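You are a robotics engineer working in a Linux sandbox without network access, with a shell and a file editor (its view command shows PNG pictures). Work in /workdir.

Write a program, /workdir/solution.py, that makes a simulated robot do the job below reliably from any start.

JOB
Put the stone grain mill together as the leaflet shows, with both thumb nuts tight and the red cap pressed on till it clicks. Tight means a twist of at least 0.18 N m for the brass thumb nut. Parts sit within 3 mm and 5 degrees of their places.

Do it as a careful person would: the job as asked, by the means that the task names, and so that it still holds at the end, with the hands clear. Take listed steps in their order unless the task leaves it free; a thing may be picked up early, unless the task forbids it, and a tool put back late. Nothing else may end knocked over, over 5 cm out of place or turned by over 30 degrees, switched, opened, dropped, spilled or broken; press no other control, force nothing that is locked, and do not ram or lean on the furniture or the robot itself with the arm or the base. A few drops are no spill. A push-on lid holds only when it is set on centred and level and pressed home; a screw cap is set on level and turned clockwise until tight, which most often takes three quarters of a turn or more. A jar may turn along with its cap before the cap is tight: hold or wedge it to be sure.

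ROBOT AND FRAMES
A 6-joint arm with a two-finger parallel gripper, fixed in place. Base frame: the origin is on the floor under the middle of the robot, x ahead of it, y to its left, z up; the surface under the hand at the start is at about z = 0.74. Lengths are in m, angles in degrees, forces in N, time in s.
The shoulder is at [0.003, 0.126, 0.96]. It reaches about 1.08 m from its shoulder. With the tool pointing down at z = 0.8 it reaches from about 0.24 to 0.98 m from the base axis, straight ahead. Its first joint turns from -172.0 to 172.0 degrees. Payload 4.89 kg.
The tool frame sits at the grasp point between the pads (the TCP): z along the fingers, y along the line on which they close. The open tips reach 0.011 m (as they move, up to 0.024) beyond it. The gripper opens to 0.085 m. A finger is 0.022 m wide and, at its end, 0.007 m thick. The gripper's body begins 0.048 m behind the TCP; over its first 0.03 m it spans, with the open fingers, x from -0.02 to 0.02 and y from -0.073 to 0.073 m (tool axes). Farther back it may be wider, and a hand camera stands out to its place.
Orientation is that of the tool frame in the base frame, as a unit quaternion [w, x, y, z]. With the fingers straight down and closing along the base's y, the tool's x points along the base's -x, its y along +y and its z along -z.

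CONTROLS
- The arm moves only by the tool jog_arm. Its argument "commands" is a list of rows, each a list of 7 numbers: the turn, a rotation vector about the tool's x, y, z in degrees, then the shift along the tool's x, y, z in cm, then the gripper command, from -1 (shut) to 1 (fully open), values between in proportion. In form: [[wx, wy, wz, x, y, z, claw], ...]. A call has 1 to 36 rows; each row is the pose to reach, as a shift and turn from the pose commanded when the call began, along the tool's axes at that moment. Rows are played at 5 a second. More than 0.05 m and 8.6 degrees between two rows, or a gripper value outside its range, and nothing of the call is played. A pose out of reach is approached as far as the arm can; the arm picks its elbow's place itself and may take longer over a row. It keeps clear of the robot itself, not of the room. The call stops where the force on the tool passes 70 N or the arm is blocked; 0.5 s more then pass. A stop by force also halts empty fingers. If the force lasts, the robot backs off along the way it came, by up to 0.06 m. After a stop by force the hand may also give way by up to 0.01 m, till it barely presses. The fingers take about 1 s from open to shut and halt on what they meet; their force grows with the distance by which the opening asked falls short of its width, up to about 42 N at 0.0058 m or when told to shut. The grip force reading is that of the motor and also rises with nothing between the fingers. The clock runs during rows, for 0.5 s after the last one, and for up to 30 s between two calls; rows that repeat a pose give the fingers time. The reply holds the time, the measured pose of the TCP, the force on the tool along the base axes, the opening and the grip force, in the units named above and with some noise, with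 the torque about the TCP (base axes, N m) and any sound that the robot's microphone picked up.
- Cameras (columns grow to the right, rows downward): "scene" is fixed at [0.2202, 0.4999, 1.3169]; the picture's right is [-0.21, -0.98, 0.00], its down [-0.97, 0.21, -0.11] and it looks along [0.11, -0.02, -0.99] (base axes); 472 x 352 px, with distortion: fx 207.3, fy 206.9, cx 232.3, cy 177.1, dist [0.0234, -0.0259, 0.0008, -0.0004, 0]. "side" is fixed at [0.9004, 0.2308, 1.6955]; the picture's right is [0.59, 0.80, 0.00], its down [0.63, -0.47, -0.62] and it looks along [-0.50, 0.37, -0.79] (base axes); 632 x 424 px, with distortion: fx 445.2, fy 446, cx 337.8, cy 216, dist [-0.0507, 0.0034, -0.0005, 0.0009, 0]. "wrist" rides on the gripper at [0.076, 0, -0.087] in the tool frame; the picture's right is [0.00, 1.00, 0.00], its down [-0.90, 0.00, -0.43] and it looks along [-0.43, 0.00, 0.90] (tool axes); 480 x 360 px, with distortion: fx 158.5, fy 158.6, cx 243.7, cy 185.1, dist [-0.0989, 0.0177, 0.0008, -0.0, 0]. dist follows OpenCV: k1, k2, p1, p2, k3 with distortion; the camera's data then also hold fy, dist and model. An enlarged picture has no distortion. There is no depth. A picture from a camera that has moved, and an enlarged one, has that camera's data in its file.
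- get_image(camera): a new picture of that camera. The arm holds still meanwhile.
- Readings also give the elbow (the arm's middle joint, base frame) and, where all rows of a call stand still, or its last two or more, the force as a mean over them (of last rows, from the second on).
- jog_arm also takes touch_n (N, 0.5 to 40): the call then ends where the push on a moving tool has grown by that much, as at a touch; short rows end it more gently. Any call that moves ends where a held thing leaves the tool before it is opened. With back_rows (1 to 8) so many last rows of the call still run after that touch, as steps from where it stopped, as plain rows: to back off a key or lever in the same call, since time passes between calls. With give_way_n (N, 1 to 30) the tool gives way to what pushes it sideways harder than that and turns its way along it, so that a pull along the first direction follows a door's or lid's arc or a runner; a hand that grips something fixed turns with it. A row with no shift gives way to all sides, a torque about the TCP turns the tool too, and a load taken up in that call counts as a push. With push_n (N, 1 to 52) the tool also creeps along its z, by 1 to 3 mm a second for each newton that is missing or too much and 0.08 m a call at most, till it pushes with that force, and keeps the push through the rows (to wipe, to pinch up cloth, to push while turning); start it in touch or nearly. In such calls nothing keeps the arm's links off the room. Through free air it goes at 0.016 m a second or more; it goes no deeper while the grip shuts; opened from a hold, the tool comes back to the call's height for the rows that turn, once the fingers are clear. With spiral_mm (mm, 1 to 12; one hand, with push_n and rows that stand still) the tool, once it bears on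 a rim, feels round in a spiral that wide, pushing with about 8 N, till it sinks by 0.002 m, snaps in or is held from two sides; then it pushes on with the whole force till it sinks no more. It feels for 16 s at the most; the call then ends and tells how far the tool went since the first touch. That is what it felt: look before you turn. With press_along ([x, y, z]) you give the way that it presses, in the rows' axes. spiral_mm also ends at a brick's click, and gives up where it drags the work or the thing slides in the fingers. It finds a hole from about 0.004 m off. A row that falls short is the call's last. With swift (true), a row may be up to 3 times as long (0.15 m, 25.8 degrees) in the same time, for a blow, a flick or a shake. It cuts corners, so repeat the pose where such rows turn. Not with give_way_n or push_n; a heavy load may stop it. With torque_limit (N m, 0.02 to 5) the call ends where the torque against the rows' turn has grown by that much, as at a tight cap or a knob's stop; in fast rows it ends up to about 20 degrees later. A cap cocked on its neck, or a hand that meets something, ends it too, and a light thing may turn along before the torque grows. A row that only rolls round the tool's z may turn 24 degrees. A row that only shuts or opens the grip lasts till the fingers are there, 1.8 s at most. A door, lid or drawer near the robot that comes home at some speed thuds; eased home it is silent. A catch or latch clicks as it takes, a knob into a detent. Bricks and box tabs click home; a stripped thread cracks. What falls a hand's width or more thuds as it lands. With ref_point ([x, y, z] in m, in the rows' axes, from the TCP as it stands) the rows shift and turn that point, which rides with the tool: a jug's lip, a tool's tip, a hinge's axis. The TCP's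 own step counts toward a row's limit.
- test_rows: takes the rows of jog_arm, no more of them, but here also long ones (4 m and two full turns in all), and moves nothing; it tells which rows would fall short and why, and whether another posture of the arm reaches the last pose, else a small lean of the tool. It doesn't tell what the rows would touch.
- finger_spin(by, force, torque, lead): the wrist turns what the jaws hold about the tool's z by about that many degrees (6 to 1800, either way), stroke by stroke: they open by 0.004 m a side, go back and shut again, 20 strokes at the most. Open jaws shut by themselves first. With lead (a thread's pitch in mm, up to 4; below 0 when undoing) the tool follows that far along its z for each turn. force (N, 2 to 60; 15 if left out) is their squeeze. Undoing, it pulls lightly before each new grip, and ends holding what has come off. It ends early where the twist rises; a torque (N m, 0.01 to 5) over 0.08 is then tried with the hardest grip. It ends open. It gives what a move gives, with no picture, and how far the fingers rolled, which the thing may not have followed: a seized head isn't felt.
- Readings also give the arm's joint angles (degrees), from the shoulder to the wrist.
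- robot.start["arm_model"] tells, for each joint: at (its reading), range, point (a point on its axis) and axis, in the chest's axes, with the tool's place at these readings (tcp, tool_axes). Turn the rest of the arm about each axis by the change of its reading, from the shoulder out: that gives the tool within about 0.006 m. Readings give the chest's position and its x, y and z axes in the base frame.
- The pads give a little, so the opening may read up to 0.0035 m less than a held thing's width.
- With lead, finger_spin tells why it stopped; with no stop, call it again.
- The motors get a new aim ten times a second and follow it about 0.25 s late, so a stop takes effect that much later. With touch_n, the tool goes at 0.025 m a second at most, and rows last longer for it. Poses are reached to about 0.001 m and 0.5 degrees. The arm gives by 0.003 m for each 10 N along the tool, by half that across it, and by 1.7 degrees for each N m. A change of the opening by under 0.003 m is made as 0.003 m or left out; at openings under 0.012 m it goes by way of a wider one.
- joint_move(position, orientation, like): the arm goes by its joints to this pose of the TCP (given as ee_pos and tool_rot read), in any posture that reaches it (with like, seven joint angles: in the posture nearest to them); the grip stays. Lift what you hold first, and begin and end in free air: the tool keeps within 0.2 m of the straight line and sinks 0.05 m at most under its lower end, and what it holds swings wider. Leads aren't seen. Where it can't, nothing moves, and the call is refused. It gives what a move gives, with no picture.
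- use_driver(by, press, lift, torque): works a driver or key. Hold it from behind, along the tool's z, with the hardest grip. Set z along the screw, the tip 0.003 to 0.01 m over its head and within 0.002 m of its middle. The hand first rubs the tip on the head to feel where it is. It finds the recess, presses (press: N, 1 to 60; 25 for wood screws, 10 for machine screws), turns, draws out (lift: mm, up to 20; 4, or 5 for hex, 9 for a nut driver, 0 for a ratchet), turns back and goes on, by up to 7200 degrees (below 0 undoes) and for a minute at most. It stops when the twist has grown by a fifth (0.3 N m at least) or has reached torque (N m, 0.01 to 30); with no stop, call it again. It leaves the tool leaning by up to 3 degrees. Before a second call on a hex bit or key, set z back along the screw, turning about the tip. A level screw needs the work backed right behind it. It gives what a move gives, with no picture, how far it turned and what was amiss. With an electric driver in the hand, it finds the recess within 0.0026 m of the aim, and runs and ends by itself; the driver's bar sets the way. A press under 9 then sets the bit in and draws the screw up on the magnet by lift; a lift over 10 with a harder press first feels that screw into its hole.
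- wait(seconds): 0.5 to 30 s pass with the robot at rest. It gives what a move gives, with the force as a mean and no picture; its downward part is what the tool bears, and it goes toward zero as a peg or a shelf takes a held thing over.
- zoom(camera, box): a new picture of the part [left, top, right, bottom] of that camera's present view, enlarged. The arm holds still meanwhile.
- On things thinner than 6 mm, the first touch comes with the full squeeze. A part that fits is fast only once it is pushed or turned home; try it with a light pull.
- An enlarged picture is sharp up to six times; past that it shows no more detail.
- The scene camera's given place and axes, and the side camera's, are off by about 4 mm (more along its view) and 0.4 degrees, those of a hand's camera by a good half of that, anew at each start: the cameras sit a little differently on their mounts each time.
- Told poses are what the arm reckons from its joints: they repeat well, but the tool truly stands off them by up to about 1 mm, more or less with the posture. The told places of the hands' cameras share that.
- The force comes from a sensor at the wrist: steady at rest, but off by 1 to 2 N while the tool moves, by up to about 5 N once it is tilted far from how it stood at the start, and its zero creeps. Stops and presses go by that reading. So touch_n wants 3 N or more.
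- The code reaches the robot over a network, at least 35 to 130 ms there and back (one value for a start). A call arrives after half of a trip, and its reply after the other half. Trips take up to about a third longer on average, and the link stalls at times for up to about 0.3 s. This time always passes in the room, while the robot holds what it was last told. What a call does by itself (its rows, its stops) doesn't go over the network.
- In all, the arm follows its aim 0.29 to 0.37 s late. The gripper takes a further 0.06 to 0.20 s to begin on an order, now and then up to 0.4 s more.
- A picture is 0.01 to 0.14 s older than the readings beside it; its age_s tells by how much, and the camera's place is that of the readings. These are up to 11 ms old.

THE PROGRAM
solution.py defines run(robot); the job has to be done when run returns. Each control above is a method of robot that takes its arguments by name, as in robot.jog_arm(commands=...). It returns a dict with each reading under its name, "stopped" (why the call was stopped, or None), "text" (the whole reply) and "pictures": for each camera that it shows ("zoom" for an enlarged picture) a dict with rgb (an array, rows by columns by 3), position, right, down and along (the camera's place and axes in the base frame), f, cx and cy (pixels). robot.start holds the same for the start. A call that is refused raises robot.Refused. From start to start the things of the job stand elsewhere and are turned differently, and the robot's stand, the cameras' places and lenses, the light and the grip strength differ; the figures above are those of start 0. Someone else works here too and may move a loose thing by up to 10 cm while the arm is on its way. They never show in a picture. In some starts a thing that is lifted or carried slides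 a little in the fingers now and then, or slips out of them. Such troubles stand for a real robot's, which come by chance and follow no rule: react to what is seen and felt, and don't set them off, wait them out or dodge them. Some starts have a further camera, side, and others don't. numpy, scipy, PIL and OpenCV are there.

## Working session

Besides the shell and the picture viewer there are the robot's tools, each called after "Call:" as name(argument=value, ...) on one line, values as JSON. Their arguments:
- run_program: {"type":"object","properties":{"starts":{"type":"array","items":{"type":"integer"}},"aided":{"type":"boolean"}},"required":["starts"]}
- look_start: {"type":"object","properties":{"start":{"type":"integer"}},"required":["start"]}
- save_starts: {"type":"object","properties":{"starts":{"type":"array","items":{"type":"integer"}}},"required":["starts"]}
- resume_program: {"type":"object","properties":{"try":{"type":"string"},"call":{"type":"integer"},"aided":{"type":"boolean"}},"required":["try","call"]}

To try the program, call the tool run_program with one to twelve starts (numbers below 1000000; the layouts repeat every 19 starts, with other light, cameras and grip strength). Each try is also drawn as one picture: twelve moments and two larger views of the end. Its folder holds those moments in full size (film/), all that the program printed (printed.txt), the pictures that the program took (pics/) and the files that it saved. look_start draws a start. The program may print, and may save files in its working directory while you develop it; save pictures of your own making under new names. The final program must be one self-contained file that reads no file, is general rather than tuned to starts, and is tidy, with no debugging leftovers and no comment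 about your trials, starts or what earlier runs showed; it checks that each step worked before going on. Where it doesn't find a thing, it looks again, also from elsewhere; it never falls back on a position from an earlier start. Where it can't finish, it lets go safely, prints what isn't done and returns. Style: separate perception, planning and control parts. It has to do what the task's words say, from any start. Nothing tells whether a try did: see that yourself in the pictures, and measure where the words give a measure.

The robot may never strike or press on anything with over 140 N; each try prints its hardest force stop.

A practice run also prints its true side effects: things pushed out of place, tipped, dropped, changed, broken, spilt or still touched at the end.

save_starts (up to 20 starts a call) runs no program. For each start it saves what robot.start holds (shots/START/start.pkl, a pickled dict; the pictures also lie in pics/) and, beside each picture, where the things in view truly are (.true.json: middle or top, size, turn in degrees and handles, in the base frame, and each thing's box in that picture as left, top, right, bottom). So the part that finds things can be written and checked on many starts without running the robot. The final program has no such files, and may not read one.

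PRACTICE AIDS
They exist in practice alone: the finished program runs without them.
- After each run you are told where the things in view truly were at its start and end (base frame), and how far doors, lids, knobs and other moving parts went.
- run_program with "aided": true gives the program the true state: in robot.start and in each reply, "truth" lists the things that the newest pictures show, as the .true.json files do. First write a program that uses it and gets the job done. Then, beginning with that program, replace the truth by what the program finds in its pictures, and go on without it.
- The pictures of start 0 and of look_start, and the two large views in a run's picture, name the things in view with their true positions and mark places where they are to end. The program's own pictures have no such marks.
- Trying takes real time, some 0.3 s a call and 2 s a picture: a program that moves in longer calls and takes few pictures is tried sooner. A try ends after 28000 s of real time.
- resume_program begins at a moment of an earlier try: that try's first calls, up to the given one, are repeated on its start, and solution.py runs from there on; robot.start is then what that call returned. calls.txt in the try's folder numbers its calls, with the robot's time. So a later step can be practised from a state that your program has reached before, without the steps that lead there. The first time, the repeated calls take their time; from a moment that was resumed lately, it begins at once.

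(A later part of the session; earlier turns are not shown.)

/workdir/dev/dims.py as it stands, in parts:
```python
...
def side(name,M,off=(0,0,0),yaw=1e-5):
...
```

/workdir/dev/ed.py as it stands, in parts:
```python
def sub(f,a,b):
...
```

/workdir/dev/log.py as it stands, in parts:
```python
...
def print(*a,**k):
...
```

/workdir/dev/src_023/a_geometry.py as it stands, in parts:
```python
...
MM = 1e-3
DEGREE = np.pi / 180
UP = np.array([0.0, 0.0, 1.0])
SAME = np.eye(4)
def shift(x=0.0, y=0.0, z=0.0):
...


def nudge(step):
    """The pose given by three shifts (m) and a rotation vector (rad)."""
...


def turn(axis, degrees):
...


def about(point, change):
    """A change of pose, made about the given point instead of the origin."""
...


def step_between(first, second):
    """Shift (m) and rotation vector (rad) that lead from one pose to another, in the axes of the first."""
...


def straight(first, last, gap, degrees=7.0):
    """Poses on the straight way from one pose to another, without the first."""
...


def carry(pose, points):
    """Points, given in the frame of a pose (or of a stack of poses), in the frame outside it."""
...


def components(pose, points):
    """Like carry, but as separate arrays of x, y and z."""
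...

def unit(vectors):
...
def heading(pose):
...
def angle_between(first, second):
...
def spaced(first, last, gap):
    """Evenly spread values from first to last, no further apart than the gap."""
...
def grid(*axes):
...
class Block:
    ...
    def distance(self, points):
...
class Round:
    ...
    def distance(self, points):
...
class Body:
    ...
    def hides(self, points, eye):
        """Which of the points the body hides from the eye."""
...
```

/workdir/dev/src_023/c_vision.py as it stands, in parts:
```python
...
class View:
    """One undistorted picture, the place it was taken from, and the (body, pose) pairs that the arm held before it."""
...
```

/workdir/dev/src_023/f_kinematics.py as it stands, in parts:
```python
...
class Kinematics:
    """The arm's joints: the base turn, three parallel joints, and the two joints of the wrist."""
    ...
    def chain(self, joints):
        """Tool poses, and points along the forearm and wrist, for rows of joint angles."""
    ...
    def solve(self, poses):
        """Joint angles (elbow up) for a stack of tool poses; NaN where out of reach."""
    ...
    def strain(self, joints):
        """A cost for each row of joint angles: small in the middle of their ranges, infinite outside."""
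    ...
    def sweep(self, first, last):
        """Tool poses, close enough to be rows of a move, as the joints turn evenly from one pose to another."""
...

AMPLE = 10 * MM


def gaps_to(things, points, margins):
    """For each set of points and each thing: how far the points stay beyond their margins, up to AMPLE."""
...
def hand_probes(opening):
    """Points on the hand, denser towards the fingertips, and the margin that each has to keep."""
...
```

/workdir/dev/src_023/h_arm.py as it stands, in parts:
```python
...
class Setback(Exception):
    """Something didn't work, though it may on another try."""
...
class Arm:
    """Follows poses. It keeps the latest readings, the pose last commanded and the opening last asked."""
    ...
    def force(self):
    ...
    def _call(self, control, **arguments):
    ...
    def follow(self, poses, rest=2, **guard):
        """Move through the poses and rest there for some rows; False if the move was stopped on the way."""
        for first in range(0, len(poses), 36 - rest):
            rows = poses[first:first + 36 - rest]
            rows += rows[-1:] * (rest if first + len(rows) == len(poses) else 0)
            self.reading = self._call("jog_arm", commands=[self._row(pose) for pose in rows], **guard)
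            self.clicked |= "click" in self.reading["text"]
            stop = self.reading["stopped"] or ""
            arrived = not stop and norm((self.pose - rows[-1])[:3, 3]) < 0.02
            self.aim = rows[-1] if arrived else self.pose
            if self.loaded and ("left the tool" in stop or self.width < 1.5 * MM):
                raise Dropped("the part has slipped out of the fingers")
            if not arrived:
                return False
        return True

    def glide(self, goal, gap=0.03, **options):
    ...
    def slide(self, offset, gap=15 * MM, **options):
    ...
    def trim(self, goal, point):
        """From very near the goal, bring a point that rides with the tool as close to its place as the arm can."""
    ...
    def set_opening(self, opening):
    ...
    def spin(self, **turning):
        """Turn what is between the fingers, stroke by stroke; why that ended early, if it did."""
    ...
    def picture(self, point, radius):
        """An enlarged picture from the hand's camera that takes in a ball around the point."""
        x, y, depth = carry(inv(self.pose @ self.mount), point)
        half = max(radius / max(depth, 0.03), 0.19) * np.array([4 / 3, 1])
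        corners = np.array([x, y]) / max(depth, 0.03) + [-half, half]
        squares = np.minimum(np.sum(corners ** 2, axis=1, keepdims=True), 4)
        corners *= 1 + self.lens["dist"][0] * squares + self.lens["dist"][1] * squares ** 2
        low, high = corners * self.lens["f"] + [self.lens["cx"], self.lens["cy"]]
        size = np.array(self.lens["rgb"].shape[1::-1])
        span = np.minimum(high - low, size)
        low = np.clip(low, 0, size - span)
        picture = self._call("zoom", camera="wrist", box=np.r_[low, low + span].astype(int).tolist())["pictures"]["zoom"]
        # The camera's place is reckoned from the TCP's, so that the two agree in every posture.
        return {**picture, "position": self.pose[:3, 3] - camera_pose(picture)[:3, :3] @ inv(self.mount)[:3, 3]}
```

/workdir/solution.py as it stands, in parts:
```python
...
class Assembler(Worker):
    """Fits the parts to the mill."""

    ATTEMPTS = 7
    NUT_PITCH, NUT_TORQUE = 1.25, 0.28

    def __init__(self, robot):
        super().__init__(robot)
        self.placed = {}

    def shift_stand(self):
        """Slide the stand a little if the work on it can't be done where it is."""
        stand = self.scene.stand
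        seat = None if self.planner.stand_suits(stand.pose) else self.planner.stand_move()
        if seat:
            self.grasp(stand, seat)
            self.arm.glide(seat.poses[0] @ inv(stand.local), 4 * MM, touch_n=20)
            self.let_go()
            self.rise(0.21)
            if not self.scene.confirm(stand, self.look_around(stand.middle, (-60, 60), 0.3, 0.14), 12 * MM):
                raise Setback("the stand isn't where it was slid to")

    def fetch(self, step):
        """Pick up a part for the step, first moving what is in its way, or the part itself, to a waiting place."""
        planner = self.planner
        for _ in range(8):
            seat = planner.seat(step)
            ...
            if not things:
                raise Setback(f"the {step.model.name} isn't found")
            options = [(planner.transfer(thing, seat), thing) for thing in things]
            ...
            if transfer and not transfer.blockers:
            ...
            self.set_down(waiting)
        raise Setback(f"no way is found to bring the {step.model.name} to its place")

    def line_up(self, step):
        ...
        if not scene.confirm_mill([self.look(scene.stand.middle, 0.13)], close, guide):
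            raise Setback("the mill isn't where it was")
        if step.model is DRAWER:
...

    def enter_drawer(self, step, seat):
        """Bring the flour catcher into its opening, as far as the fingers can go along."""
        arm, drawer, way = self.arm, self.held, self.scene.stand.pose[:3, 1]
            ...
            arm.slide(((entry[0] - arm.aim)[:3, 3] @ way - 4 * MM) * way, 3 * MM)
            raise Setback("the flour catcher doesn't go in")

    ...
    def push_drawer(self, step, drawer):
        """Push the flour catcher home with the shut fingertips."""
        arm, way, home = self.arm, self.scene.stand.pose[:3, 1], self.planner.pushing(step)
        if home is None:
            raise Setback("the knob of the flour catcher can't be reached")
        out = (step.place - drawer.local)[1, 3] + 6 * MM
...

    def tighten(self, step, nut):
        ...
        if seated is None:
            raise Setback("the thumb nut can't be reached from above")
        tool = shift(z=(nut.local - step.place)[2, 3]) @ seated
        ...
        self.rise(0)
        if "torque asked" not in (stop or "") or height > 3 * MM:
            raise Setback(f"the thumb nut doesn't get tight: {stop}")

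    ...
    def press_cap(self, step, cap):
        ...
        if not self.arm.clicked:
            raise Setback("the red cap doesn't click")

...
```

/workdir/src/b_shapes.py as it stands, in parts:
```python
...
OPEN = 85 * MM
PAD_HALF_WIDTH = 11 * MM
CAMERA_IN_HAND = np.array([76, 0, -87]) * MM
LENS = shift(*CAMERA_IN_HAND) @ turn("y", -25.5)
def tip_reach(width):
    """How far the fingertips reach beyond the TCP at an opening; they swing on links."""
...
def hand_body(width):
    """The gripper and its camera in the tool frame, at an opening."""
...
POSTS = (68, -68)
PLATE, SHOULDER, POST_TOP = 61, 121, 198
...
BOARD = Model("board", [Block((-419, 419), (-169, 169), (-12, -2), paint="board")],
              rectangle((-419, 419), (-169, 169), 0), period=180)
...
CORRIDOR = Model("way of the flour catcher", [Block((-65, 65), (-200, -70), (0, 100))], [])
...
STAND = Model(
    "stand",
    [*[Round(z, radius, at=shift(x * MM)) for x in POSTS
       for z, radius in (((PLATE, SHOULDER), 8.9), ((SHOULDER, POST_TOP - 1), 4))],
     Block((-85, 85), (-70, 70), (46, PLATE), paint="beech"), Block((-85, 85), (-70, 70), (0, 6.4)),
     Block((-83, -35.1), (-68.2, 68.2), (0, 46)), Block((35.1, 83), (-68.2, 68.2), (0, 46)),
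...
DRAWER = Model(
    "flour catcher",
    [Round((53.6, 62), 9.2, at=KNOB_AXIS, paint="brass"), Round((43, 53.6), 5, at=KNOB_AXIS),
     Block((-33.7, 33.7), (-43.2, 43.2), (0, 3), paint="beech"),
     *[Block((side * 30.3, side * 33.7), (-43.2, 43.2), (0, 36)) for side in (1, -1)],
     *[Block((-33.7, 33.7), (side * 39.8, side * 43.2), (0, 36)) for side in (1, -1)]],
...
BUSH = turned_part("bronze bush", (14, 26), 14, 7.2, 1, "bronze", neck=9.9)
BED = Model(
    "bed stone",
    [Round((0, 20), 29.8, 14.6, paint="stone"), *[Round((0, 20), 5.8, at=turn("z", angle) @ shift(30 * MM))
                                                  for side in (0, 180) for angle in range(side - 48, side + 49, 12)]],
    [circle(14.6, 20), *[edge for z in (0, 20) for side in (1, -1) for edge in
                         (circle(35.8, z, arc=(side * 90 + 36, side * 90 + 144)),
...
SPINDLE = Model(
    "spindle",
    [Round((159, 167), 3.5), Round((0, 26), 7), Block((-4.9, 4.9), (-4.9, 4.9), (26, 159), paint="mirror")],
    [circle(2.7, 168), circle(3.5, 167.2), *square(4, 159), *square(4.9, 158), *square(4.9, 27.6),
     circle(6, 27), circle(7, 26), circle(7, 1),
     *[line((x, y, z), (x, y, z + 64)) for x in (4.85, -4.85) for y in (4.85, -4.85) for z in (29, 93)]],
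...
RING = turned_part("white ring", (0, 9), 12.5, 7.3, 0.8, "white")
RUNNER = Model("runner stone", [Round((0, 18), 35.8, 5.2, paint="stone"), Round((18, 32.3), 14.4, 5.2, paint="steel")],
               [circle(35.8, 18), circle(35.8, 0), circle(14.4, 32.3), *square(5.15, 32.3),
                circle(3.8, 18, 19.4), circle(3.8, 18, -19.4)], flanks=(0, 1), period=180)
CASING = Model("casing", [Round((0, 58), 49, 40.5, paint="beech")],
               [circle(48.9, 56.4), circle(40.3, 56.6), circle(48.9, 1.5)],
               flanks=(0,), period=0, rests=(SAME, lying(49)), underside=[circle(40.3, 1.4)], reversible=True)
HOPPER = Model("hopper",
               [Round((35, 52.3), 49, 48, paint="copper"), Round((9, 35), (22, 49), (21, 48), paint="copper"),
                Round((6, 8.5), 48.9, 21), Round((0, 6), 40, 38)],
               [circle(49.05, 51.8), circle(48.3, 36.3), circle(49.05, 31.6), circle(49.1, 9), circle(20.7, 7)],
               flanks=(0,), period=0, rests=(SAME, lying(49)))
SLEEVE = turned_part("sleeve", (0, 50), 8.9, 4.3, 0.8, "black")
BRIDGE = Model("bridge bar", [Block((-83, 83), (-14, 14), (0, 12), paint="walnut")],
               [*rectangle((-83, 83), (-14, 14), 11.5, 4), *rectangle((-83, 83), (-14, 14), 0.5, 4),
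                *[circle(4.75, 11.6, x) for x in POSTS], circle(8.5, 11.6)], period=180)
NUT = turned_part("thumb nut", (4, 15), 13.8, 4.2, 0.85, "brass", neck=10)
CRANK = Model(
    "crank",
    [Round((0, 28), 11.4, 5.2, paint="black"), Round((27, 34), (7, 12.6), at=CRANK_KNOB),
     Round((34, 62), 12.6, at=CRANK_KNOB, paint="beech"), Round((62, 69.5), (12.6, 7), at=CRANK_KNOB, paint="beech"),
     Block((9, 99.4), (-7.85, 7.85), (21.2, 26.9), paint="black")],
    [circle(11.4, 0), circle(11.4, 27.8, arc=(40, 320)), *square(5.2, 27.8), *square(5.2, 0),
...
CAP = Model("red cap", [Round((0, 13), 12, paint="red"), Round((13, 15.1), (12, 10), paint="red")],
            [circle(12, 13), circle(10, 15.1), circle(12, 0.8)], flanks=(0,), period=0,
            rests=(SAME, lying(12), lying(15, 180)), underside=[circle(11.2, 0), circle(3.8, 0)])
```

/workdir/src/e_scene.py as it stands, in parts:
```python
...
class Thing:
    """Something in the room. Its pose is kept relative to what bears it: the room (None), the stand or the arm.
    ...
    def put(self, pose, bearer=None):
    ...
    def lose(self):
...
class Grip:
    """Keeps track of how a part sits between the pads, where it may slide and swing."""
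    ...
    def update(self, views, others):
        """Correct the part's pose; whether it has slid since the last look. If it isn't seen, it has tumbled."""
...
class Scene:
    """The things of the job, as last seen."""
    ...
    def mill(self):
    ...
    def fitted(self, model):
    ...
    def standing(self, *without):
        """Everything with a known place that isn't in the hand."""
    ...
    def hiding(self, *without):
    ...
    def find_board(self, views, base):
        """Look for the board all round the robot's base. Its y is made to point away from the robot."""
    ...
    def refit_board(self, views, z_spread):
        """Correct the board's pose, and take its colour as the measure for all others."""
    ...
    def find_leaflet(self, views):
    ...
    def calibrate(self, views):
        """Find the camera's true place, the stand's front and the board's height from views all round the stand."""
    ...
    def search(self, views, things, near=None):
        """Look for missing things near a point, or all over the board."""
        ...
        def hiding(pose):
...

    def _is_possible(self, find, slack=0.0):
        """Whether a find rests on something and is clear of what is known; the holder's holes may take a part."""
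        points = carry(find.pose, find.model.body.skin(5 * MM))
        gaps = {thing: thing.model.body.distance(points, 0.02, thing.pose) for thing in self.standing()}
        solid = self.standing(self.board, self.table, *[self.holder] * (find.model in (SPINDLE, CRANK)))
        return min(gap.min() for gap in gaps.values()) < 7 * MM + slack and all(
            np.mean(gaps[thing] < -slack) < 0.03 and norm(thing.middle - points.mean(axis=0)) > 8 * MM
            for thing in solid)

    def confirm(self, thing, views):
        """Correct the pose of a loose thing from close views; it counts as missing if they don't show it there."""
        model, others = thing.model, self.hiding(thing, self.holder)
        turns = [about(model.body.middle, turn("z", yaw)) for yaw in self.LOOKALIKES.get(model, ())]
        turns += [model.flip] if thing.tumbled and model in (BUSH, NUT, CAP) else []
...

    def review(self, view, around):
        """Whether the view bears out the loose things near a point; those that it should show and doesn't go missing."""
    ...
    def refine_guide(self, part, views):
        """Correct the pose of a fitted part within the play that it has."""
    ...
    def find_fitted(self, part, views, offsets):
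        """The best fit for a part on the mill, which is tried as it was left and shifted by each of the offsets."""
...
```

```bash
cd /workdir && python3 - <<'E'
exec(open('dev/ed.py').read())
s=open('src/e_scene.py').read()
a=s.index('    def _is_possible'); b=s.index('    def confirm(self')
s=s[:a]+'''    def _is_possible(self, find, slack=0.0):
        """Whether a find rests on something and is clear of what is known; the holder's holes may take a part."""
        points, borne = carry(find.pose, find.model.body.skin(5 * MM)), False
        for thing in self.standing():
            gaps = thing.model.body.distance(points, 0.02, thing.pose) + slack
            borne |= gaps.min() < 9 * MM + 2 * slack
            sunk = np.mean(gaps < (-5 * MM if thing in self.fixtures else 0)) > 0.03
            twin = norm(thing.middle - points.mean(axis=0)) < 8 * MM
            if (sunk or twin) and not (thing is self.holder and find.model in (SPINDLE, CRANK)):
                return False
        return borne

'''+s[b:]
open('src/e_scene.py','w').write(s)
E
cat > src/g_planner.py <<'E'


# ======================================================================================
# Planning: the leaflet's steps, and how to hold each part and get it to its place
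# ======================================================================================

class Step(namedtuple("Step", "model x y z entry guide drop", defaults=(STAND, 0))):
    """One step of the leaflet, in mm in the stand's frame: the part and its place, the height at which it first
    meets the mill, the part that guides it there, and how far above its place it has to be let go."""

    @property
    def place(self):
        return shift(self.x * MM, self.y * MM, self.z * MM)

    @property
    def focus(self):
        """The middle of what has to be seen to line the part up."""
        heights = {DRAWER: 40, BUSH: PLATE, BED: PLATE, SPINDLE: 73, CASING: PLATE, HOPPER: 119, BRIDGE: POST_TOP}
        return np.array([self.x, -70 if self.model is DRAWER else 0, heights.get(self.model, self.entry - 10)]) * MM

    @property
    def radius(self):
        return {DRAWER: 60, BUSH: 40, BED: 60, CASING: 70, HOPPER: 65, BRIDGE: 85}.get(self.model, 25) * MM

    @property
    def way_out(self):
        return np.array([0.0, -1.0, 0.0]) if self.model is DRAWER else UP

    def way_left(self, local):
        """How far a part, at a pose in the stand's frame, still has to go along its way in."""
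        return (local - self.place)[:3, 3] @ self.way_out

    def takes(self, local):
        """Whether a part is in its place, or so far along its way in that it can be pushed or screwed home."""
        miss = min((step_between(self.place, pose) for pose in self.model.turned(local, 2)),
                   key=lambda step: norm(step[3:]))
        most = {DRAWER: 80, NUT: 12, CAP: 7}.get(self.model, 0) * MM
        left = np.clip(miss[:3] @ self.way_out, 0, most)
        # A part that isn't home yet may hang a little; one on the spindle is turned as the spindle is.
        play = 1 + 2 * (left > 5 * MM)
        turned = norm(miss[3:5] if self.guide is SPINDLE else miss[3:])
        return norm(miss[:3] - left * self.way_out) < 3 * MM * play and turned < 5 * DEGREE * play


SPINDLE_TOP = 222
STEPS = (
    Step(DRAWER, 0, -25, 8, PLATE),
    Step(BUSH, 0, 0, 48, PLATE),
    Step(BED, 0, 0, 62, 74),
    Step(SPINDLE, 0, 0, 54, 82, BUSH),
    Step(RING, 0, 0, 74, SPINDLE_TOP, SPINDLE, 9.5),
    Step(RUNNER, 0, 0, 83, SPINDLE_TOP, SPINDLE),
    Step(CASING, 0, 0, 62, SPINDLE_TOP),
    Step(HOPPER, 0, 0, 114, SPINDLE_TOP, CASING),
    *[Step(SLEEVE, x, 0, 122, POST_TOP) for x in POSTS],
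    Step(BRIDGE, 0, 0, 172, SPINDLE_TOP),
    *[Step(NUT, x, 0, 184, POST_TOP, STAND, 7.5) for x in POSTS],
    Step(CRANK, 0, 0, 184, SPINDLE_TOP, SPINDLE),
    Step(CAP, 0, 0, 213.5, SPINDLE_TOP, SPINDLE, 2),
)
# How far from home the flour catcher is let go, and how far out its front is level with the stand's.
DRAWER_LET_GO, DRAWER_MOUTH = 37 * MM, 88.2 * MM
DRAWER_CORNER = np.array([34, 43.2, 0]) * MM


def drawer_entry(home):
    """Poses that bring the flour catcher's front into its narrow opening: one lower corner goes in first,
    is laid on the floor and then against the wall, and the rest is swung in after it."""
    stages = ((-2.5, -6, 2.5, 4.5, 4), (-2.5, 3, 2.5, 4.5, 4), (-2.5, 3, -0.8, 4.5, 4), (-2.5, 4.2, -0.8, 0, 4),
              (1.8, 4.2, -0.5, 0, 4), (1.8, 4.2, -0.5, 0, 0), (0, 10, 0.8, 0, 0), (0, 7, 0.8, 0, 0))
    return [home @ shift(x * MM, y * MM - DRAWER_MOUTH, z * MM) @
            about(DRAWER_CORNER, turn("z", yaw) @ turn("x", pitch)) for x, y, z, pitch, yaw in stages]


class Hold:
    """Where the pads take a part, in mm in its frame: from above and closing along y, but turned by yaw and roll.

    Their corners may reach `depth` below the centre and, for a part that lies on its side, `aside` beside it.
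    """

    def __init__(self, x, y, z, width, depth, yaw=0, roll=0, aside=None, cost=0.0):
        self.at = shift(x * MM, y * MM, z * MM) @ turn("z", yaw) @ turn("x", roll)
        self.width, self.depth, self.aside = width * MM, depth * MM, aside and aside * MM
        self.cost = cost + 0.3 * bool(aside)
        self.wide = min(self.width + 13 * MM, OPEN)
        self.loose = min(self.width + 9 * MM, OPEN)

    @property
    def leans(self):
        return (35, -35, 45, -45, 55, -55) if self.aside else (0, 8, -8, 16, -16, 25, -25, 32, -38, 40, 48)

    def grips(self, lean):
        """The two tool poses, in the part's frame, that take it with a lean about the line of closing."""
        sin, cos = abs(np.sin(lean * DEGREE)), np.cos(lean * DEGREE)
        across = np.linspace(-1, 1, 45) * PAD_HALF_WIDTH
        inset = (self.depth - sin * (PAD_HALF_WIDTH - across)) / cos
        if self.aside:
            inset = np.minimum(inset, (self.aside - cos * (PAD_HALF_WIDTH + across)) / sin)
        best = np.argmax(np.minimum(inset, PAD_HALF_WIDTH - np.abs(across)) - 0.01 * np.abs(across))
        anchor = shift(np.sign(lean) * across[best], 0, inset[best] - tip_reach(self.width))
        return [self.at @ turn("z", yaw) @ turn("y", 180 + lean) @ anchor for yaw in (0, 180)]

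    def centred(self, pose, tool):
        """The pose that a part takes as the fingers close on it."""
        return shift(*-carry(inv(tool) @ pose, self.at[:3, 3])[1] * tool[:3, 1]) @ pose


def small_holds(z, width, depth, aside, depth_reversed):
    """Holds across a small round part: for when it stands, lies on its side, or stands on its head."""
    return [Hold(0, 0, z + 0.5, width, depth), Hold(0, 0, z, width, depth, aside=aside),
            Hold(0, 0, z, width, depth_reversed, roll=180, aside=aside)]


HOLDS = {
    STAND: [Hold(x, 0, 108, 17.8, 12, yaw) for x in POSTS for yaw in (0, 90)],
    DRAWER: [Hold(0, -31, 24, 67.4, 14, yaw=90)],
    BUSH: small_holds(20, 28, 5, 12, 4.5),
    BED: [Hold(0, 0, 12, 59.6, 6.5), *[Hold(0, 0, 12, 71.6, 6.5, yaw, cost=0.1) for yaw in (90, 55, 125)]],
    SPINDLE: [Hold(0, 0, 145, 9.8, 14), Hold(0, 0, 110, 9.8, 14, aside=4)],
    RING: [Hold(0, 0, 6.2, 24.8, 4.8), Hold(0, 0, 5.5, 24.8, 4, aside=11)],
    RUNNER: [Hold(0, 0, 26, 28.8, 6.5, yaw) for yaw in (0, 45, 90, 135)],
    CASING: [Hold(0, 44.75, 50, 10, 8), Hold(0, 44.75, 50, 10, 8, aside=30)],
    HOPPER: [Hold(0, 49, 47, 3, 6), Hold(0, 49, 47, 3, 6, aside=30)],
    SLEEVE: [Hold(0, 0, 41, 17.8, 9), Hold(0, 0, 38, 17.8, 10, aside=7.4)],
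    BRIDGE: [Hold(0, 0, 7, 28, 5)],
    NUT: small_holds(9.5, 27.6, 5, 12, 4),
    CRANK: [Hold(24, 0, 24, 15.8, 5), Hold(89, 0, 50, 25.2, 14, yaw=90, aside=11),
            *[Hold(x, 0, 24, 6, 8, roll=roll, cost=x / 500) for x in (55, 35) for roll in (90, -90)]],
    CAP: small_holds(7.5, 23.8, 5, 10, 5),
}


@lru_cache(maxsize=None)
def grips_for(model):
    """(cost, hold, tool pose in the part's frame) for all the ways to take a part, the handiest first."""
    options = []
    for hold in HOLDS[model]:
        sides = (0,) if model.period < 360 and not hold.at[:2, 3].any() else (0, 0.3 * (model is DRAWER))
        options += [(hold.cost + side + max(lean / 100, -lean / 50), hold, grip)
                    for lean in hold.leans for side, grip in zip(sides, hold.grips(lean))
                    if model.body.distance(carry(grip, hand_probes(hold.loose)[0])).min() >= 0]
    return sorted(options, key=lambda option: option[0])


# The poses in which a part may be let go, the shifts from there that lead back out into free air,
# the things that the part has to keep off on that way, and the holds that mustn't be used.
Seat = namedtuple("Seat", "poses way avoid barred", defaults=((),))
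# A tool pose, its cost, and the loose parts that stand in its way.
Reach = namedtuple("Reach", "cost tool blockers")
# How a part gets to a seat: its pose as the hold sees it, and the tool poses in which it is taken and let go.
Transfer = namedtuple("Transfer", "cost hold pose take give blockers")
OUT_OF_REACH = Reach(np.inf, None, [])


def upwards(height):
    return [z * UP for z in spaced(0, height, 25 * MM)]


class Planner:
    """Chooses grips and places that the arm can reach and that keep clear of the scene."""

    # How high the hand waits over a part that it is to take, and a part over the mouth of its seat.
    HOVER, STANDOFF = 50 * MM, 18 * MM

    def __init__(self, kinematics, scene, arm):
        self.kinematics, self.scene, self.arm = kinematics, scene, arm

    def seat(self, step):
        """The seat for a step; if its guide isn't the stand, right on the axis of the guide's top."""
        place, guide = self.scene.stand.pose @ step.place, self.scene.fitted(step.guide)
        if guide.model is not STAND:
            top = carry(guide.pose, guide.model.height * UP)
            place = shift(*top[:2], place[2, 3]) @ turn("z", heading(place))
        if guide.model is SPINDLE:
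            place = place @ turn("z", (heading(guide.pose) - heading(place) + 45) % 90 - 45)
        avoid = self.scene.standing(self.scene.board, *self.scene.mill)
        if step.model is DRAWER:
            way = np.array([[0, 0, 0], [0, -25, 0], [7, -48, -6], [-3, -58, 0], [4, -58, -4], [0, -58, 50]]) * MM
            return Seat([place @ shift(0, -DRAWER_LET_GO, 0.8 * MM)], list(way @ place[:3, :3].T), avoid)
        rise = (step.entry - step.z - step.drop) * MM + self.STANDOFF
        return Seat(step.model.turned(place @ shift(z=step.drop * MM)), upwards(rise), avoid)

    def _best(self, tools, way, checks):
        """The best of some tool poses. Each check names points on the tool, their margins and things to keep off."""
        tools = np.array([tool for tool in tools if abs(tool[2, 1]) < 0.25 and tool[2, 2] < -0.5])
        if not len(tools):
            return OUT_OF_REACH
        poses = np.array([shift(*offset) @ tools for offset in way]).swapaxes(0, 1)
        joints = self.kinematics.solve(poses.reshape(-1, 4, 4)).reshape(len(tools), len(way), 6)
        costs = self.kinematics.strain(joints.reshape(-1, 6)).reshape(len(tools), -1).max(axis=1)
        costs += 0.1 * angle_between(tools[:, :3, 0], self.arm.pose[:3, 0]).clip(0, 45) / 45
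        costs += 2 * np.abs(tools[:, 2, 1])
        best = OUT_OF_REACH
        for index in np.argsort(costs + 1e-4 * np.abs(joints[:, 0, 5])):
            cost, blockers = costs[index], []
            if not cost < best.cost - 0.01:
                break
            links = self.kinematics.chain(joints[index])[1], LINK_RADIUS, self.scene.standing()
            for points, margins, things in [*checks, links]:
                if cost < best.cost - 0.01:
                    points = points if points.ndim == 3 else carry(poses[index], points)
                    gaps = gaps_to(things, points, margins).min(axis=0)
                    blockers += [thing for thing, gap in zip(things, gaps) if gap < 0 and thing not in blockers]
                    cost += 0.3 * np.sum((1 - gaps / AMPLE).clip(0, 1.2) ** 2) + 2 * np.sum(gaps < 0)
                if any(thing.bearer or thing not in self.scene.parts for thing in blockers):
                    cost = np.inf
            if cost < best.cost - 0.01:
                best = Reach(cost, tools[index], blockers)
        return best

    def taking(self, thing, hold, grip):
        others = self.scene.standing(thing)
        return self._best([pose @ grip for pose in thing.model.turned(thing.pose)], upwards(self.HOVER),
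                          [(*hand_probes(hold.width), others), (*hand_probes(hold.wide), others)])

    def giving(self, thing, hold, grip, seat):
        others = self.scene.standing(thing)
        part = carry(inv(grip), thing.model.body.skin(6 * MM)), 2 * MM, [t for t in seat.avoid if t is not thing]
        return self._best([pose @ grip for pose in seat.poses], seat.way,
                          [(*hand_probes(hold.width), others), (*hand_probes(hold.loose), others), part])

    def delivery(self, held, hold, seat):
        """The tool pose that brings a held part, as it now sits, into a seat; None if there is none."""
        reach = self.giving(held, hold, inv(held.local), seat)
        return None if reach.blockers else reach.tool

    def transfer(self, thing, seat):
        """The best way to take a thing so that it can be put in the seat; None if there is none."""
        best, least = None, np.inf
        for penalty, hold, grip in grips_for(thing.model):
            if penalty < least and hold not in seat.barred:
                take = self.taking(thing, hold, grip)
                give = self.giving(thing, hold, grip, seat) if penalty + take.cost < least else OUT_OF_REACH
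                if penalty + take.cost + give.cost < least:
                    least = penalty + take.cost + give.cost
                    best = Transfer(least, hold, take.tool @ inv(grip), take.tool, give.tool,
                                    take.blockers + give.blockers)
        return best

    def pushing(self, step):
        """The tool pose in which the shut fingertips rest against the knob of the flour catcher when it is home."""
        knob = self.scene.stand.pose @ step.place @ shift(0, -62 * MM, 18.5 * MM)
        tools = [knob @ grip for grip in Hold(0, -11, 0, 0, 5, yaw=90).grips(0)]
        start = -(step.way_left(self.scene.drawer.local) + 6 * MM) * knob[:3, 1]
        others = self.scene.standing(self.scene.drawer)
        return self._best(tools, [0 * UP, start, start + self.HOVER * UP], [(*hand_probes(0), others)]).tool

    def over(self, pose, hold, part=None, room=25 * MM):
        """The upright tool pose in which the fingers take a hold on a round part; None if out of reach."""
        tools = [shift(*pose[:3, 3]) @ turn("z", yaw) @ hold.grips(0)[0] for yaw in range(0, 360, 10)]
        return self._best(tools, upwards(room), [(*hand_probes(hold.wide), self.scene.standing(part))]).tool

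    def stand_suits(self, pose):
        """Whether, with the stand in that pose, the flour catcher can be slid in and both nuts can be turned."""
        stand, here = self.scene.stand, self.scene.stand.pose
        stand.put(pose)
        nuts = [self.over(pose @ step.place, HOLDS[NUT][0], room=50 * MM) for step in STEPS if step.model is NUT]
        suits = all(tool is not None for tool in nuts) and any(
            self.giving(self.scene.drawer, hold, grip, self.seat(STEPS[0])).tool is not None
            for _, hold, grip in grips_for(DRAWER)[:6])
        stand.put(here)
        return suits

    def stand_goal(self):
        """The nearest pose that suits the stand well and that it can be slid to; None if there is none."""
        farthest = np.array([42 * MM, 42 * MM, 0, 0, 0, 21 * DEGREE])
        moves = [move for move in grid(*[np.linspace(-1, 1, 7)] * 3) if norm(move[:2]) < 1.01]
        for x, y, yaw in sorted(moves, key=norm):
            short, goal = (self.scene.stand.pose @ nudge(share * farthest * [x, y, 0, 0, 0, yaw]) for share in (0.7, 1))
            if self.stand_suits(short) and self.stand_suits(goal) and self.stand_seat(goal):
                return goal
        return None

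    def stand_seat(self, goal):
        """The seat for sliding the stand to a goal, if possible by the post that has farther to go, as the stand
        may turn between the fingers; None if it can't be slid there."""
        stand = self.scene.stand
        holds = sorted(HOLDS[STAND], key=lambda hold: norm(((goal - stand.pose) @ hold.at)[:3, 3]))
        for barred in (holds[:2], holds[2:]):
            seat = Seat([goal], [0 * UP], self.scene.standing(self.scene.board, stand), barred)
            transfer = self.transfer(stand, seat)
            if transfer and not transfer.blockers:
                return seat
        return None

    def _in_the_way(self, thing):
        """What a waiting part has to keep off."""
        things = self.scene.standing(self.scene.board, thing)
        if self.scene.drawer.bearer is not self.scene.stand and thing.model is not DRAWER:
            things.append(Thing(CORRIDOR))
            things[-1].put(self.scene.stand.pose)
        return things

    def free_spots(self, thing):
        """Places on the board where a part may wait: roomy, near it and easy to reach."""
        radius, avoid = thing.model.body.radius, self._in_the_way(thing)
        inside = BOARD.body.high[:2] - 0.6 * radius - 10 * MM
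        spots = carry(self.scene.board.pose, grid(*[spaced(-half, half, 0.02) for half in inside], [0]))
        room = np.min([body.distance(spots + 10 * MM * UP, 0.2, pose)
                       for body, pose in solids_of(other for other in avoid if other is not self.scene.table)], axis=0)
        merit = np.minimum(room - radius, 0.05) - 0.03 * norm(spots - thing.middle, axis=1)
        merit -= 0.15 * np.abs(norm((spots - self.kinematics.root)[:, :2], axis=1) - 0.58)
        for _ in range(8):
            spot = spots[np.argmax(merit)]
            merit[norm(spots - spot, axis=1) < 0.05] = -np.inf
            yield spot

    def parkings(self, thing):
        """Seats in which a part may wait: upright ones first, then those in which it lies on its side."""
        model, holder, avoid = thing.model, self.scene.holder, self._in_the_way(thing)
        yaws = [turn("z", yaw) for yaw in range(0, 360, 15)]
        top_heavy = model in (SPINDLE, CRANK)
        if top_heavy and not holder.missing:
            hole = holder.pose @ shift(56.2 * MM * (model is CRANK), 0, 4 * MM)
            yield Seat([hole @ yaw for yaw in yaws], upwards(16 * MM + self.STANDOFF),
                       [other for other in avoid if other is not holder])
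        upright = [] if top_heavy else [SAME]
        on_side = [pose for rest in model.rests if abs(rest[2, 2]) < 0.1 for pose in model.turned(rest, 90)]
        for rests in (upright, on_side):
            rests = [shift(*-carry(rest, model.body.middle) * [1, 1, 0]) @ rest for rest in rests]
            for spot in self.free_spots(thing) if rests else ():
                yield Seat([shift(*spot) @ yaw @ rest for yaw in yaws for rest in rests], upwards(25 * MM), avoid)

    def detour(self, thing, goal=None, depth=2):
        """A part and a waiting place for it: the first move that gets a thing out of the way or, if a goal is given,
        to where it can be taken on to that goal. None if there is none."""
        parkings, blockers = list(self.parkings(thing)), []
        for parking in parkings:
            there = self.transfer(thing, parking)
            blockers += there.blockers if there else []
            if not there or there.blockers:
                continue
            if not goal:
                return thing, parking
            lies = parking.poses[0][2, 2] < 0.5
            singles = [parking._replace(poses=[pose]) for pose in parking.poses]
            for seat in singles if lies or thing.model.period else [parking]:
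                there = self.transfer(thing, seat)
                if there and not there.blockers and self._leads_on(thing, seat.poses[0], [goal, *parkings[:lies]]):
                    return thing, seat
        return self.detour(blockers[0], None, depth - 1) if blockers and depth else None

    def _leads_on(self, thing, pose, goals):
        here, thing.local = thing.local, pose
        onward = [self.transfer(thing, goal) for goal in goals]
        thing.local = here
        return any(transfer and transfer.cost < 3 for transfer in onward)

    def way_clear(self, held):
        """The two shifts that get a held part off what it is in or over: out of the stand's opening, and up."""
        scene, skin, stand = self.scene, held.skin, self.scene.stand.pose
        x, y, z = components(inv(stand), skin) / MM
        inside = y[(np.abs(x) < 36) & (y < 19) & (z < 46)].max(initial=-np.inf) + 74
        if held.model is DRAWER and inside > 0:
            return -inside * MM * stand[:3, 1], self.HOVER * UP
        points = np.vstack([thing.skin for thing in scene.mill])
        below = ((points > skin.min(axis=0)) & (points < skin.max(axis=0)))[:, :2].all(axis=1)
        top = points[below, 2].max(initial=scene.ground)
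        return 0 * UP, max(top + self.STANDOFF - skin[:, 2].min(), self.HOVER) * UP


# ======================================================================================
# Planning: routes through free air, and places to look from
# ======================================================================================

class Router:
    """Finds ways and viewpoints for the hand with what it holds."""

    FLIGHT = 90 * MM

    def __init__(self, kinematics, scene, arm):
        self.kinematics, self.scene, self.arm = kinematics, scene, arm

    @property
    def load(self):
        return [part for part in self.scene.parts if part.bearer is self.arm]

    def probes(self):
        """Points on the hand and its load, in the tool frame, and the margin that each has to keep."""
        points, margins = hand_probes(round(self.arm.width / MM) * MM)
        for part in self.load:
            skin = carry(part.local, part.model.body.skin(8 * MM))
            points, margins = np.vstack([points, skin]), np.r_[margins, np.full(len(skin), MM)]
        return points, margins

    def headroom(self, tool):
        """How high above the board the hand and its load are in a pose."""
        return carry(tool, self.probes()[0])[:, 2].min() - self.scene.ground

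    def _gaps(self, poses):
        things, (points, margins) = self.scene.standing(), self.probes()
        links = self.kinematics.chain(self.kinematics.solve(poses))[1]
        return np.minimum(gaps_to(things, carry(poses, points), margins), gaps_to(things, links, LINK_RADIUS))

    def reachable(self, poses):
        return np.isfinite(self.kinematics.strain(self.kinematics.solve(poses)))

    def _is_clear(self, rows, needed):
        return self.reachable(rows)[1:].all() and (self._gaps(np.array(rows)) > needed).all()

    def _way_up(self, pose, level, needed):
        """Rows from a pose up to a level: straight up if that is clear and in reach, else slanted; or None."""
        rise, inwards = level - self.headroom(pose), unit((self.kinematics.root - pose[:3, 3]) * [1, 1, 0])
        if rise <= 0:
            return [pose]
        for aside in [0 * UP, *[carry(turn("z", yaw), 0.06 * inwards) for yaw in range(0, 360, 45)]]:
            tops = np.array([shift(*rise * UP + aside + pull * inwards) @ pose
                             for pull in sorted(spaced(-0.3, 0.3, 0.015), key=abs)])
            for top in tops[self.reachable(tops)][:1]:
                rows = [pose, *self.kinematics.sweep(pose, top)]
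                if self._is_clear(rows, needed):
                    return rows
        return None

    def route(self, goal):
        """Rows that lead the tool clear of everything to above the goal, and rows that lead down to it; or None."""
        start = self.arm.pose
        ends = np.array([start, goal])
        if np.isnan(self.kinematics.solve(ends)).any():
            return None
        near = norm((start - goal)[:2, 3]) < 0.12 and angle_between(start[:3, 0], goal[:3, 0]) < 30
        levels = [-1, max(map(self.headroom, ends))] * bool(near) + list(self.FLIGHT + 0.04 * np.arange(8))
        for clearance in (AMPLE, 4 * MM):
            needed = np.minimum(self._gaps(ends).min(axis=0), clearance) - 2 * MM
            for level in levels:
                up = self._way_up(start, level, needed)
                down = up and self._way_up(goal, level, needed)
                across = down and self.kinematics.sweep(up[-1], down[-1])
                if across and self._is_clear([up[-1], *across], needed):
                    return up[1:] + up[1:][-1:] + across, down[-2::-1]
        return None

    def over_spot(self, held, spots):
        """A tool pose in which a part hangs over one of some spots, however it sits in the fingers; or None."""
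        tools = (shift(*spot + (held.model.body.radius + 30 * MM) * UP) @ turn("z", yaw) @ shift(*-held.middle) @
                 self.arm.pose for spot in spots for yaw in (0, 45, -45, 90, -90, 180))
        return next((tool for tool in tools if self.reachable([tool])[0] and self._is_clear([tool], 5 * MM)), None)

    def viewpoint(self, target, height, way, down):
        """A tool pose from whose camera the target lies along about that way, with `down` down in the picture."""
        outwards = unit((target - self.kinematics.root) * [1, 1, 0])
        for pull in (0, 0.15, 0.3, 0.5, 0.75, 1.1):
            z = unit(way + pull * outwards)
            y = unit(np.cross(down, z))
            for roll in (0, 20, -20, 45, -45, 90, -90):
                pose = np.eye(4)
                pose[:3, :3] = np.c_[np.cross(y, z), y, z]
                pose = pose @ turn("z", roll) @ turn("y", 9)
                pose[:3, 3] = target + z * height / z[2] - pose[:3, :3] @ CAMERA_IN_HAND
                if self.reachable([pose])[0] and self._is_clear([pose], 5 * MM):
                    return pose
        return None

    def outlooks(self, tool, thing, focus, radius):
        """Up to two poses near a tool pose, turned like it and apart from each other, that show a thing's focus."""
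        offsets = np.array([[reach * np.cos(angle), reach * np.sin(angle), rise] for rise in (0.005, 0.04, 0.09, 0.17)
                            for reach, count in ((0, 1), (0.025, 8), (0.055, 8), (0.095, 8), (0.15, 8))
                            for angle in np.linspace(0, 2 * np.pi, count, endpoint=False)])
        poses = np.array([shift(*offset) @ tool for offset in offsets])
        usable = self.reachable(poses)
        if usable.any():
            usable[usable] = self._gaps(poses[usable]).min(axis=1) > 3 * MM
        points = carry(thing.pose, np.vstack([edge[0] for edge in thing.model.edges]))
        points = points[norm(points - focus, axis=1) < radius][::2]
        merit = np.full(len(poses), -np.inf)
        for index in np.flatnonzero(usable):
            eye, along = (poses[index] @ LENS)[:3, [3, 2]].T
            bodies = [(hand_body(self.arm.width), poses[index]), *self.scene.hiding(self.scene.holder),
                      *[(part.model.body, poses[index] @ part.local) for part in self.load]]
            hidden = np.any([body.hides(carry(inv(at), points), carry(inv(at), eye)) for body, at in bodies], axis=0)
            aside = angle_between(focus - eye, along)
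            merit[index] = 1 - hidden.mean() - 1.5 * norm(offsets[index]) - max(aside - 36, 0) / 20
        best = np.argmax(merit)
        sight = unit(focus - carry(poses[best], CAMERA_IN_HAND))
        second = merit + 6 * np.minimum(norm(np.cross(offsets - offsets[best], sight), axis=1), 0.045)
        return [poses[index] for index in dict.fromkeys((np.argmax(second), best)) if usable[index]]
E
python3 - <<'E'
exec(open('/workdir/dev/ed.py').read())
sub('src/f_kinematics.py','AMPLE = 10 * MM\n','AMPLE, LINK_RADIUS = 10 * MM, 65 * MM\n')
sub('src/h_arm.py','''self.clicked |= "click" in self.reading["text"]''','''self.clicked |= any(sound in self.reading["text"] for sound in ("click", "snap"))''')
sub('src/h_arm.py','''        picture = self._call("zoom", camera="wrist", box=np.r_[low, low + span].astype(int).tolist())["pictures"]["zoom"]
''','''        box = np.r_[low, low + span].astype(int).tolist()
        picture = self._call("zoom", camera="wrist", box=box)["pictures"]["zoom"]
''')
s=open('/workdir/src/f_kinematics.py').read().rstrip('\n')+'\n'; open('/workdir/src/f_kinematics.py','w').write(s)
E
cat > src/i_worker.py <<'E'


# ======================================================================================
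# Control: looking, picking up and setting down
# ======================================================================================

class Worker:
    """The arm at work in the scene."""

    ATTEMPTS = 8
    # Where, in notches of the arm across the way in, a part is tried if it doesn't go in at once.
    PROBES = sorted((probe for probe in grid(range(-2, 3), range(-2, 3)) if 0 < norm(probe) < 2.5), key=norm)

    def __init__(self, robot):
        self.arm, self.scene, self.kinematics = Arm(robot), Scene(), Kinematics(robot.start)
        self.planner = Planner(self.kinematics, self.scene, self.arm)
        self.router = Router(self.kinematics, self.scene, self.arm)
        self.held = self.hold = self.grip = None
        self.setbacks_in_hand = 0

    def persist(self, action, *arguments):
        """Carry out an action, and begin it anew after each setback."""
        setback = None
        for _ in range(self.ATTEMPTS):
            try:
                if setback:
                    self.regroup(setback)
                return action(*arguments)
            except Setback as error:
                setback = error
        raise setback

    def regroup(self, setback):
        """After a setback, note what has become of the held part and draw back into free air."""
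        self.setbacks_in_hand += 1
        if self.held and (self.held is self.scene.stand or isinstance(setback, Dropped)):
            self.let_go().lose()
        self.rise()

    def travel(self, goal):
        route = self.router.route(goal)
        if route is None:
            raise Setback("there is no clear way for the arm")
        flight, descent = route
        self.arm.aim = self.arm.pose
        if not (self.arm.follow(flight) and self.arm.follow(descent, touch_n=10)):
            raise Setback(f"the arm was stopped on its way: {self.arm.reading['stopped']}")

    def rise(self, height=0.0):
        """Lift a held part clear of the mill, or the empty hand a little and on to that height above the board."""
        arm = self.arm
        arm.aim = arm.pose
        if self.held:
            for offset in self.planner.way_clear(self.held):
                if offset.any() and not arm.slide(self.router.within_reach(offset), touch_n=8):
                    raise Setback(f"the {self.abandon().model.name} doesn't come free")
        else:
            arm.slide(self.router.within_reach(max(height - self.router.headroom(arm.pose), self.planner.HOVER) * UP))

    def look(self, point, radius, at_held=False):
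        blockers = [(hand_body(self.arm.width), self.arm.pose)]
        blockers += solids_of([self.held]) if self.held and not at_held else []
        return View(self.arm.picture(point, radius), self.scene.camera, blockers)

    def look_from_above(self, spots, height, radius):
        """Views of (target, way of looking, way that is down in the picture) spots, as far as they can be had."""
        views = []
        for target, way, down in spots:
            pose = self.router.viewpoint(target, height, way, down)
            if pose is not None and self.router.route(pose):
                self.travel(pose)
                views.append(self.look(target, radius))
        if not views:
            raise Setback("no place is found to look from")
        return views

    def look_around(self, target, yaws, height, radius):
        outwards = unit((target - self.kinematics.root) * [1, 1, 0])
        downs = [carry(turn("z", yaw), outwards) for yaw in yaws]
        return self.look_from_above([(target, unit(-UP - 0.35 * np.cos(2.8 * index + 1) * down), down)
                                     for index, down in enumerate(downs)], height, radius)

    def sweep_board(self, offset=0.0):
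        board = self.scene.board.pose
        rows = [([-0.3, -0.1, 0.1, 0.3], -0.05, 0.4, 0.21), ([0.27, 0, -0.27], 0.13, 0.45, 0.28)]
        return [view for places, y, height, radius in rows for view in self.look_from_above(
            [(carry(board, np.array([x + offset, y - offset, 0])), -UP, board[:3, 1]) for x in places], height, radius)]

    def look_closely(self, tool, thing, focus, radius, frame):
        """Views from near a tool pose of a thing round a focus; each takes in the frame, a (point, radius) ball."""
        views = []
        for pose in self.router.outlooks(tool, thing, focus, radius):
            self.travel(pose)
            views.append(self.look(*frame))
        if not views:
            raise Setback(f"no place is found from which to look at the {thing.model.name}")
        return views

    def survey(self):
        """Find the board, calibrate the camera on the stand, and find everything else."""
        scene, base, wide = self.scene, self.kinematics.root * [1, 1, 0], []
        outwards = unit((self.arm.pose[:3, 3] - base) * [1, 1, 0])
        scene.board.missing = scene.stand.missing = True
        self.rise(0.34)
        for yaws in ((35, 0, -35), (-70, -15, 15, 70), (105, 0, -105)):
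            if scene.board.missing:
                ways = [carry(turn("z", yaw), outwards) for yaw in yaws]
                spots = [(base + 0.62 * way + scene.ground * UP, -UP, way) for way in ways]
                wide += self.look_from_above(spots, 0.55, 1)
                scene.find_board(wide, base)
        if scene.board.missing:
            raise Setback("the board with the parts isn't found")
        views = self.sweep_board()
        scene.refit_board(views, 5)
        scene.search(views, [scene.stand])
        if not scene.stand.missing:
            scene.calibrate(self.look_around(scene.stand.middle - 0.02 * UP, (-130, -65, 0, 65, 130), 0.3, 0.115))
        if scene.stand.missing:
            raise Setback("the stand isn't found")
        scene.refit_board(views, 0)
        scene.find_leaflet(views + wide)
        scene.search(views, [scene.holder])
        scene.search(views, scene.missing)

    def find_missing(self):
        """Look for whatever is missing: near its last place, then all over the board, then once more from elsewhere."""
        scene = self.scene
        if scene.stand.missing:
            self.rise(0.28)
        for thing in scene.missing:
            if thing.missing and thing.local is not None:
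                last = thing.middle * [1, 1, 0] + scene.ground * UP
                scene.search(self.look_around(last, (-60, 0, 60), 0.42, 0.22), scene.missing, last)
        for offset in (0.04, -0.04):
            if scene.missing:
                scene.search(self.sweep_board(offset), scene.missing)
            for thing in scene.missing:
                thing.tumbled = thing in scene.parts
        if scene.stand.missing:
            raise Setback("the stand isn't found")

    def check_surroundings(self, point):
        if not self.scene.review(self.look(point, 1), point):
            raise Setback("things aren't where they were")

    def plan_transfer(self, thing, seat):
        transfer = self.planner.transfer(thing, seat)
        if transfer is None or transfer.blockers:
            raise Setback(f"there is no room to take the {thing.model.name}")
        return transfer

    def grasp(self, thing, seat):
        """Take hold of a thing so that it can go to the seat, after a close look at it and at what stands round it."""
        arm, hover, radius = self.arm, shift(z=self.planner.HOVER), thing.model.body.radius + 15 * MM
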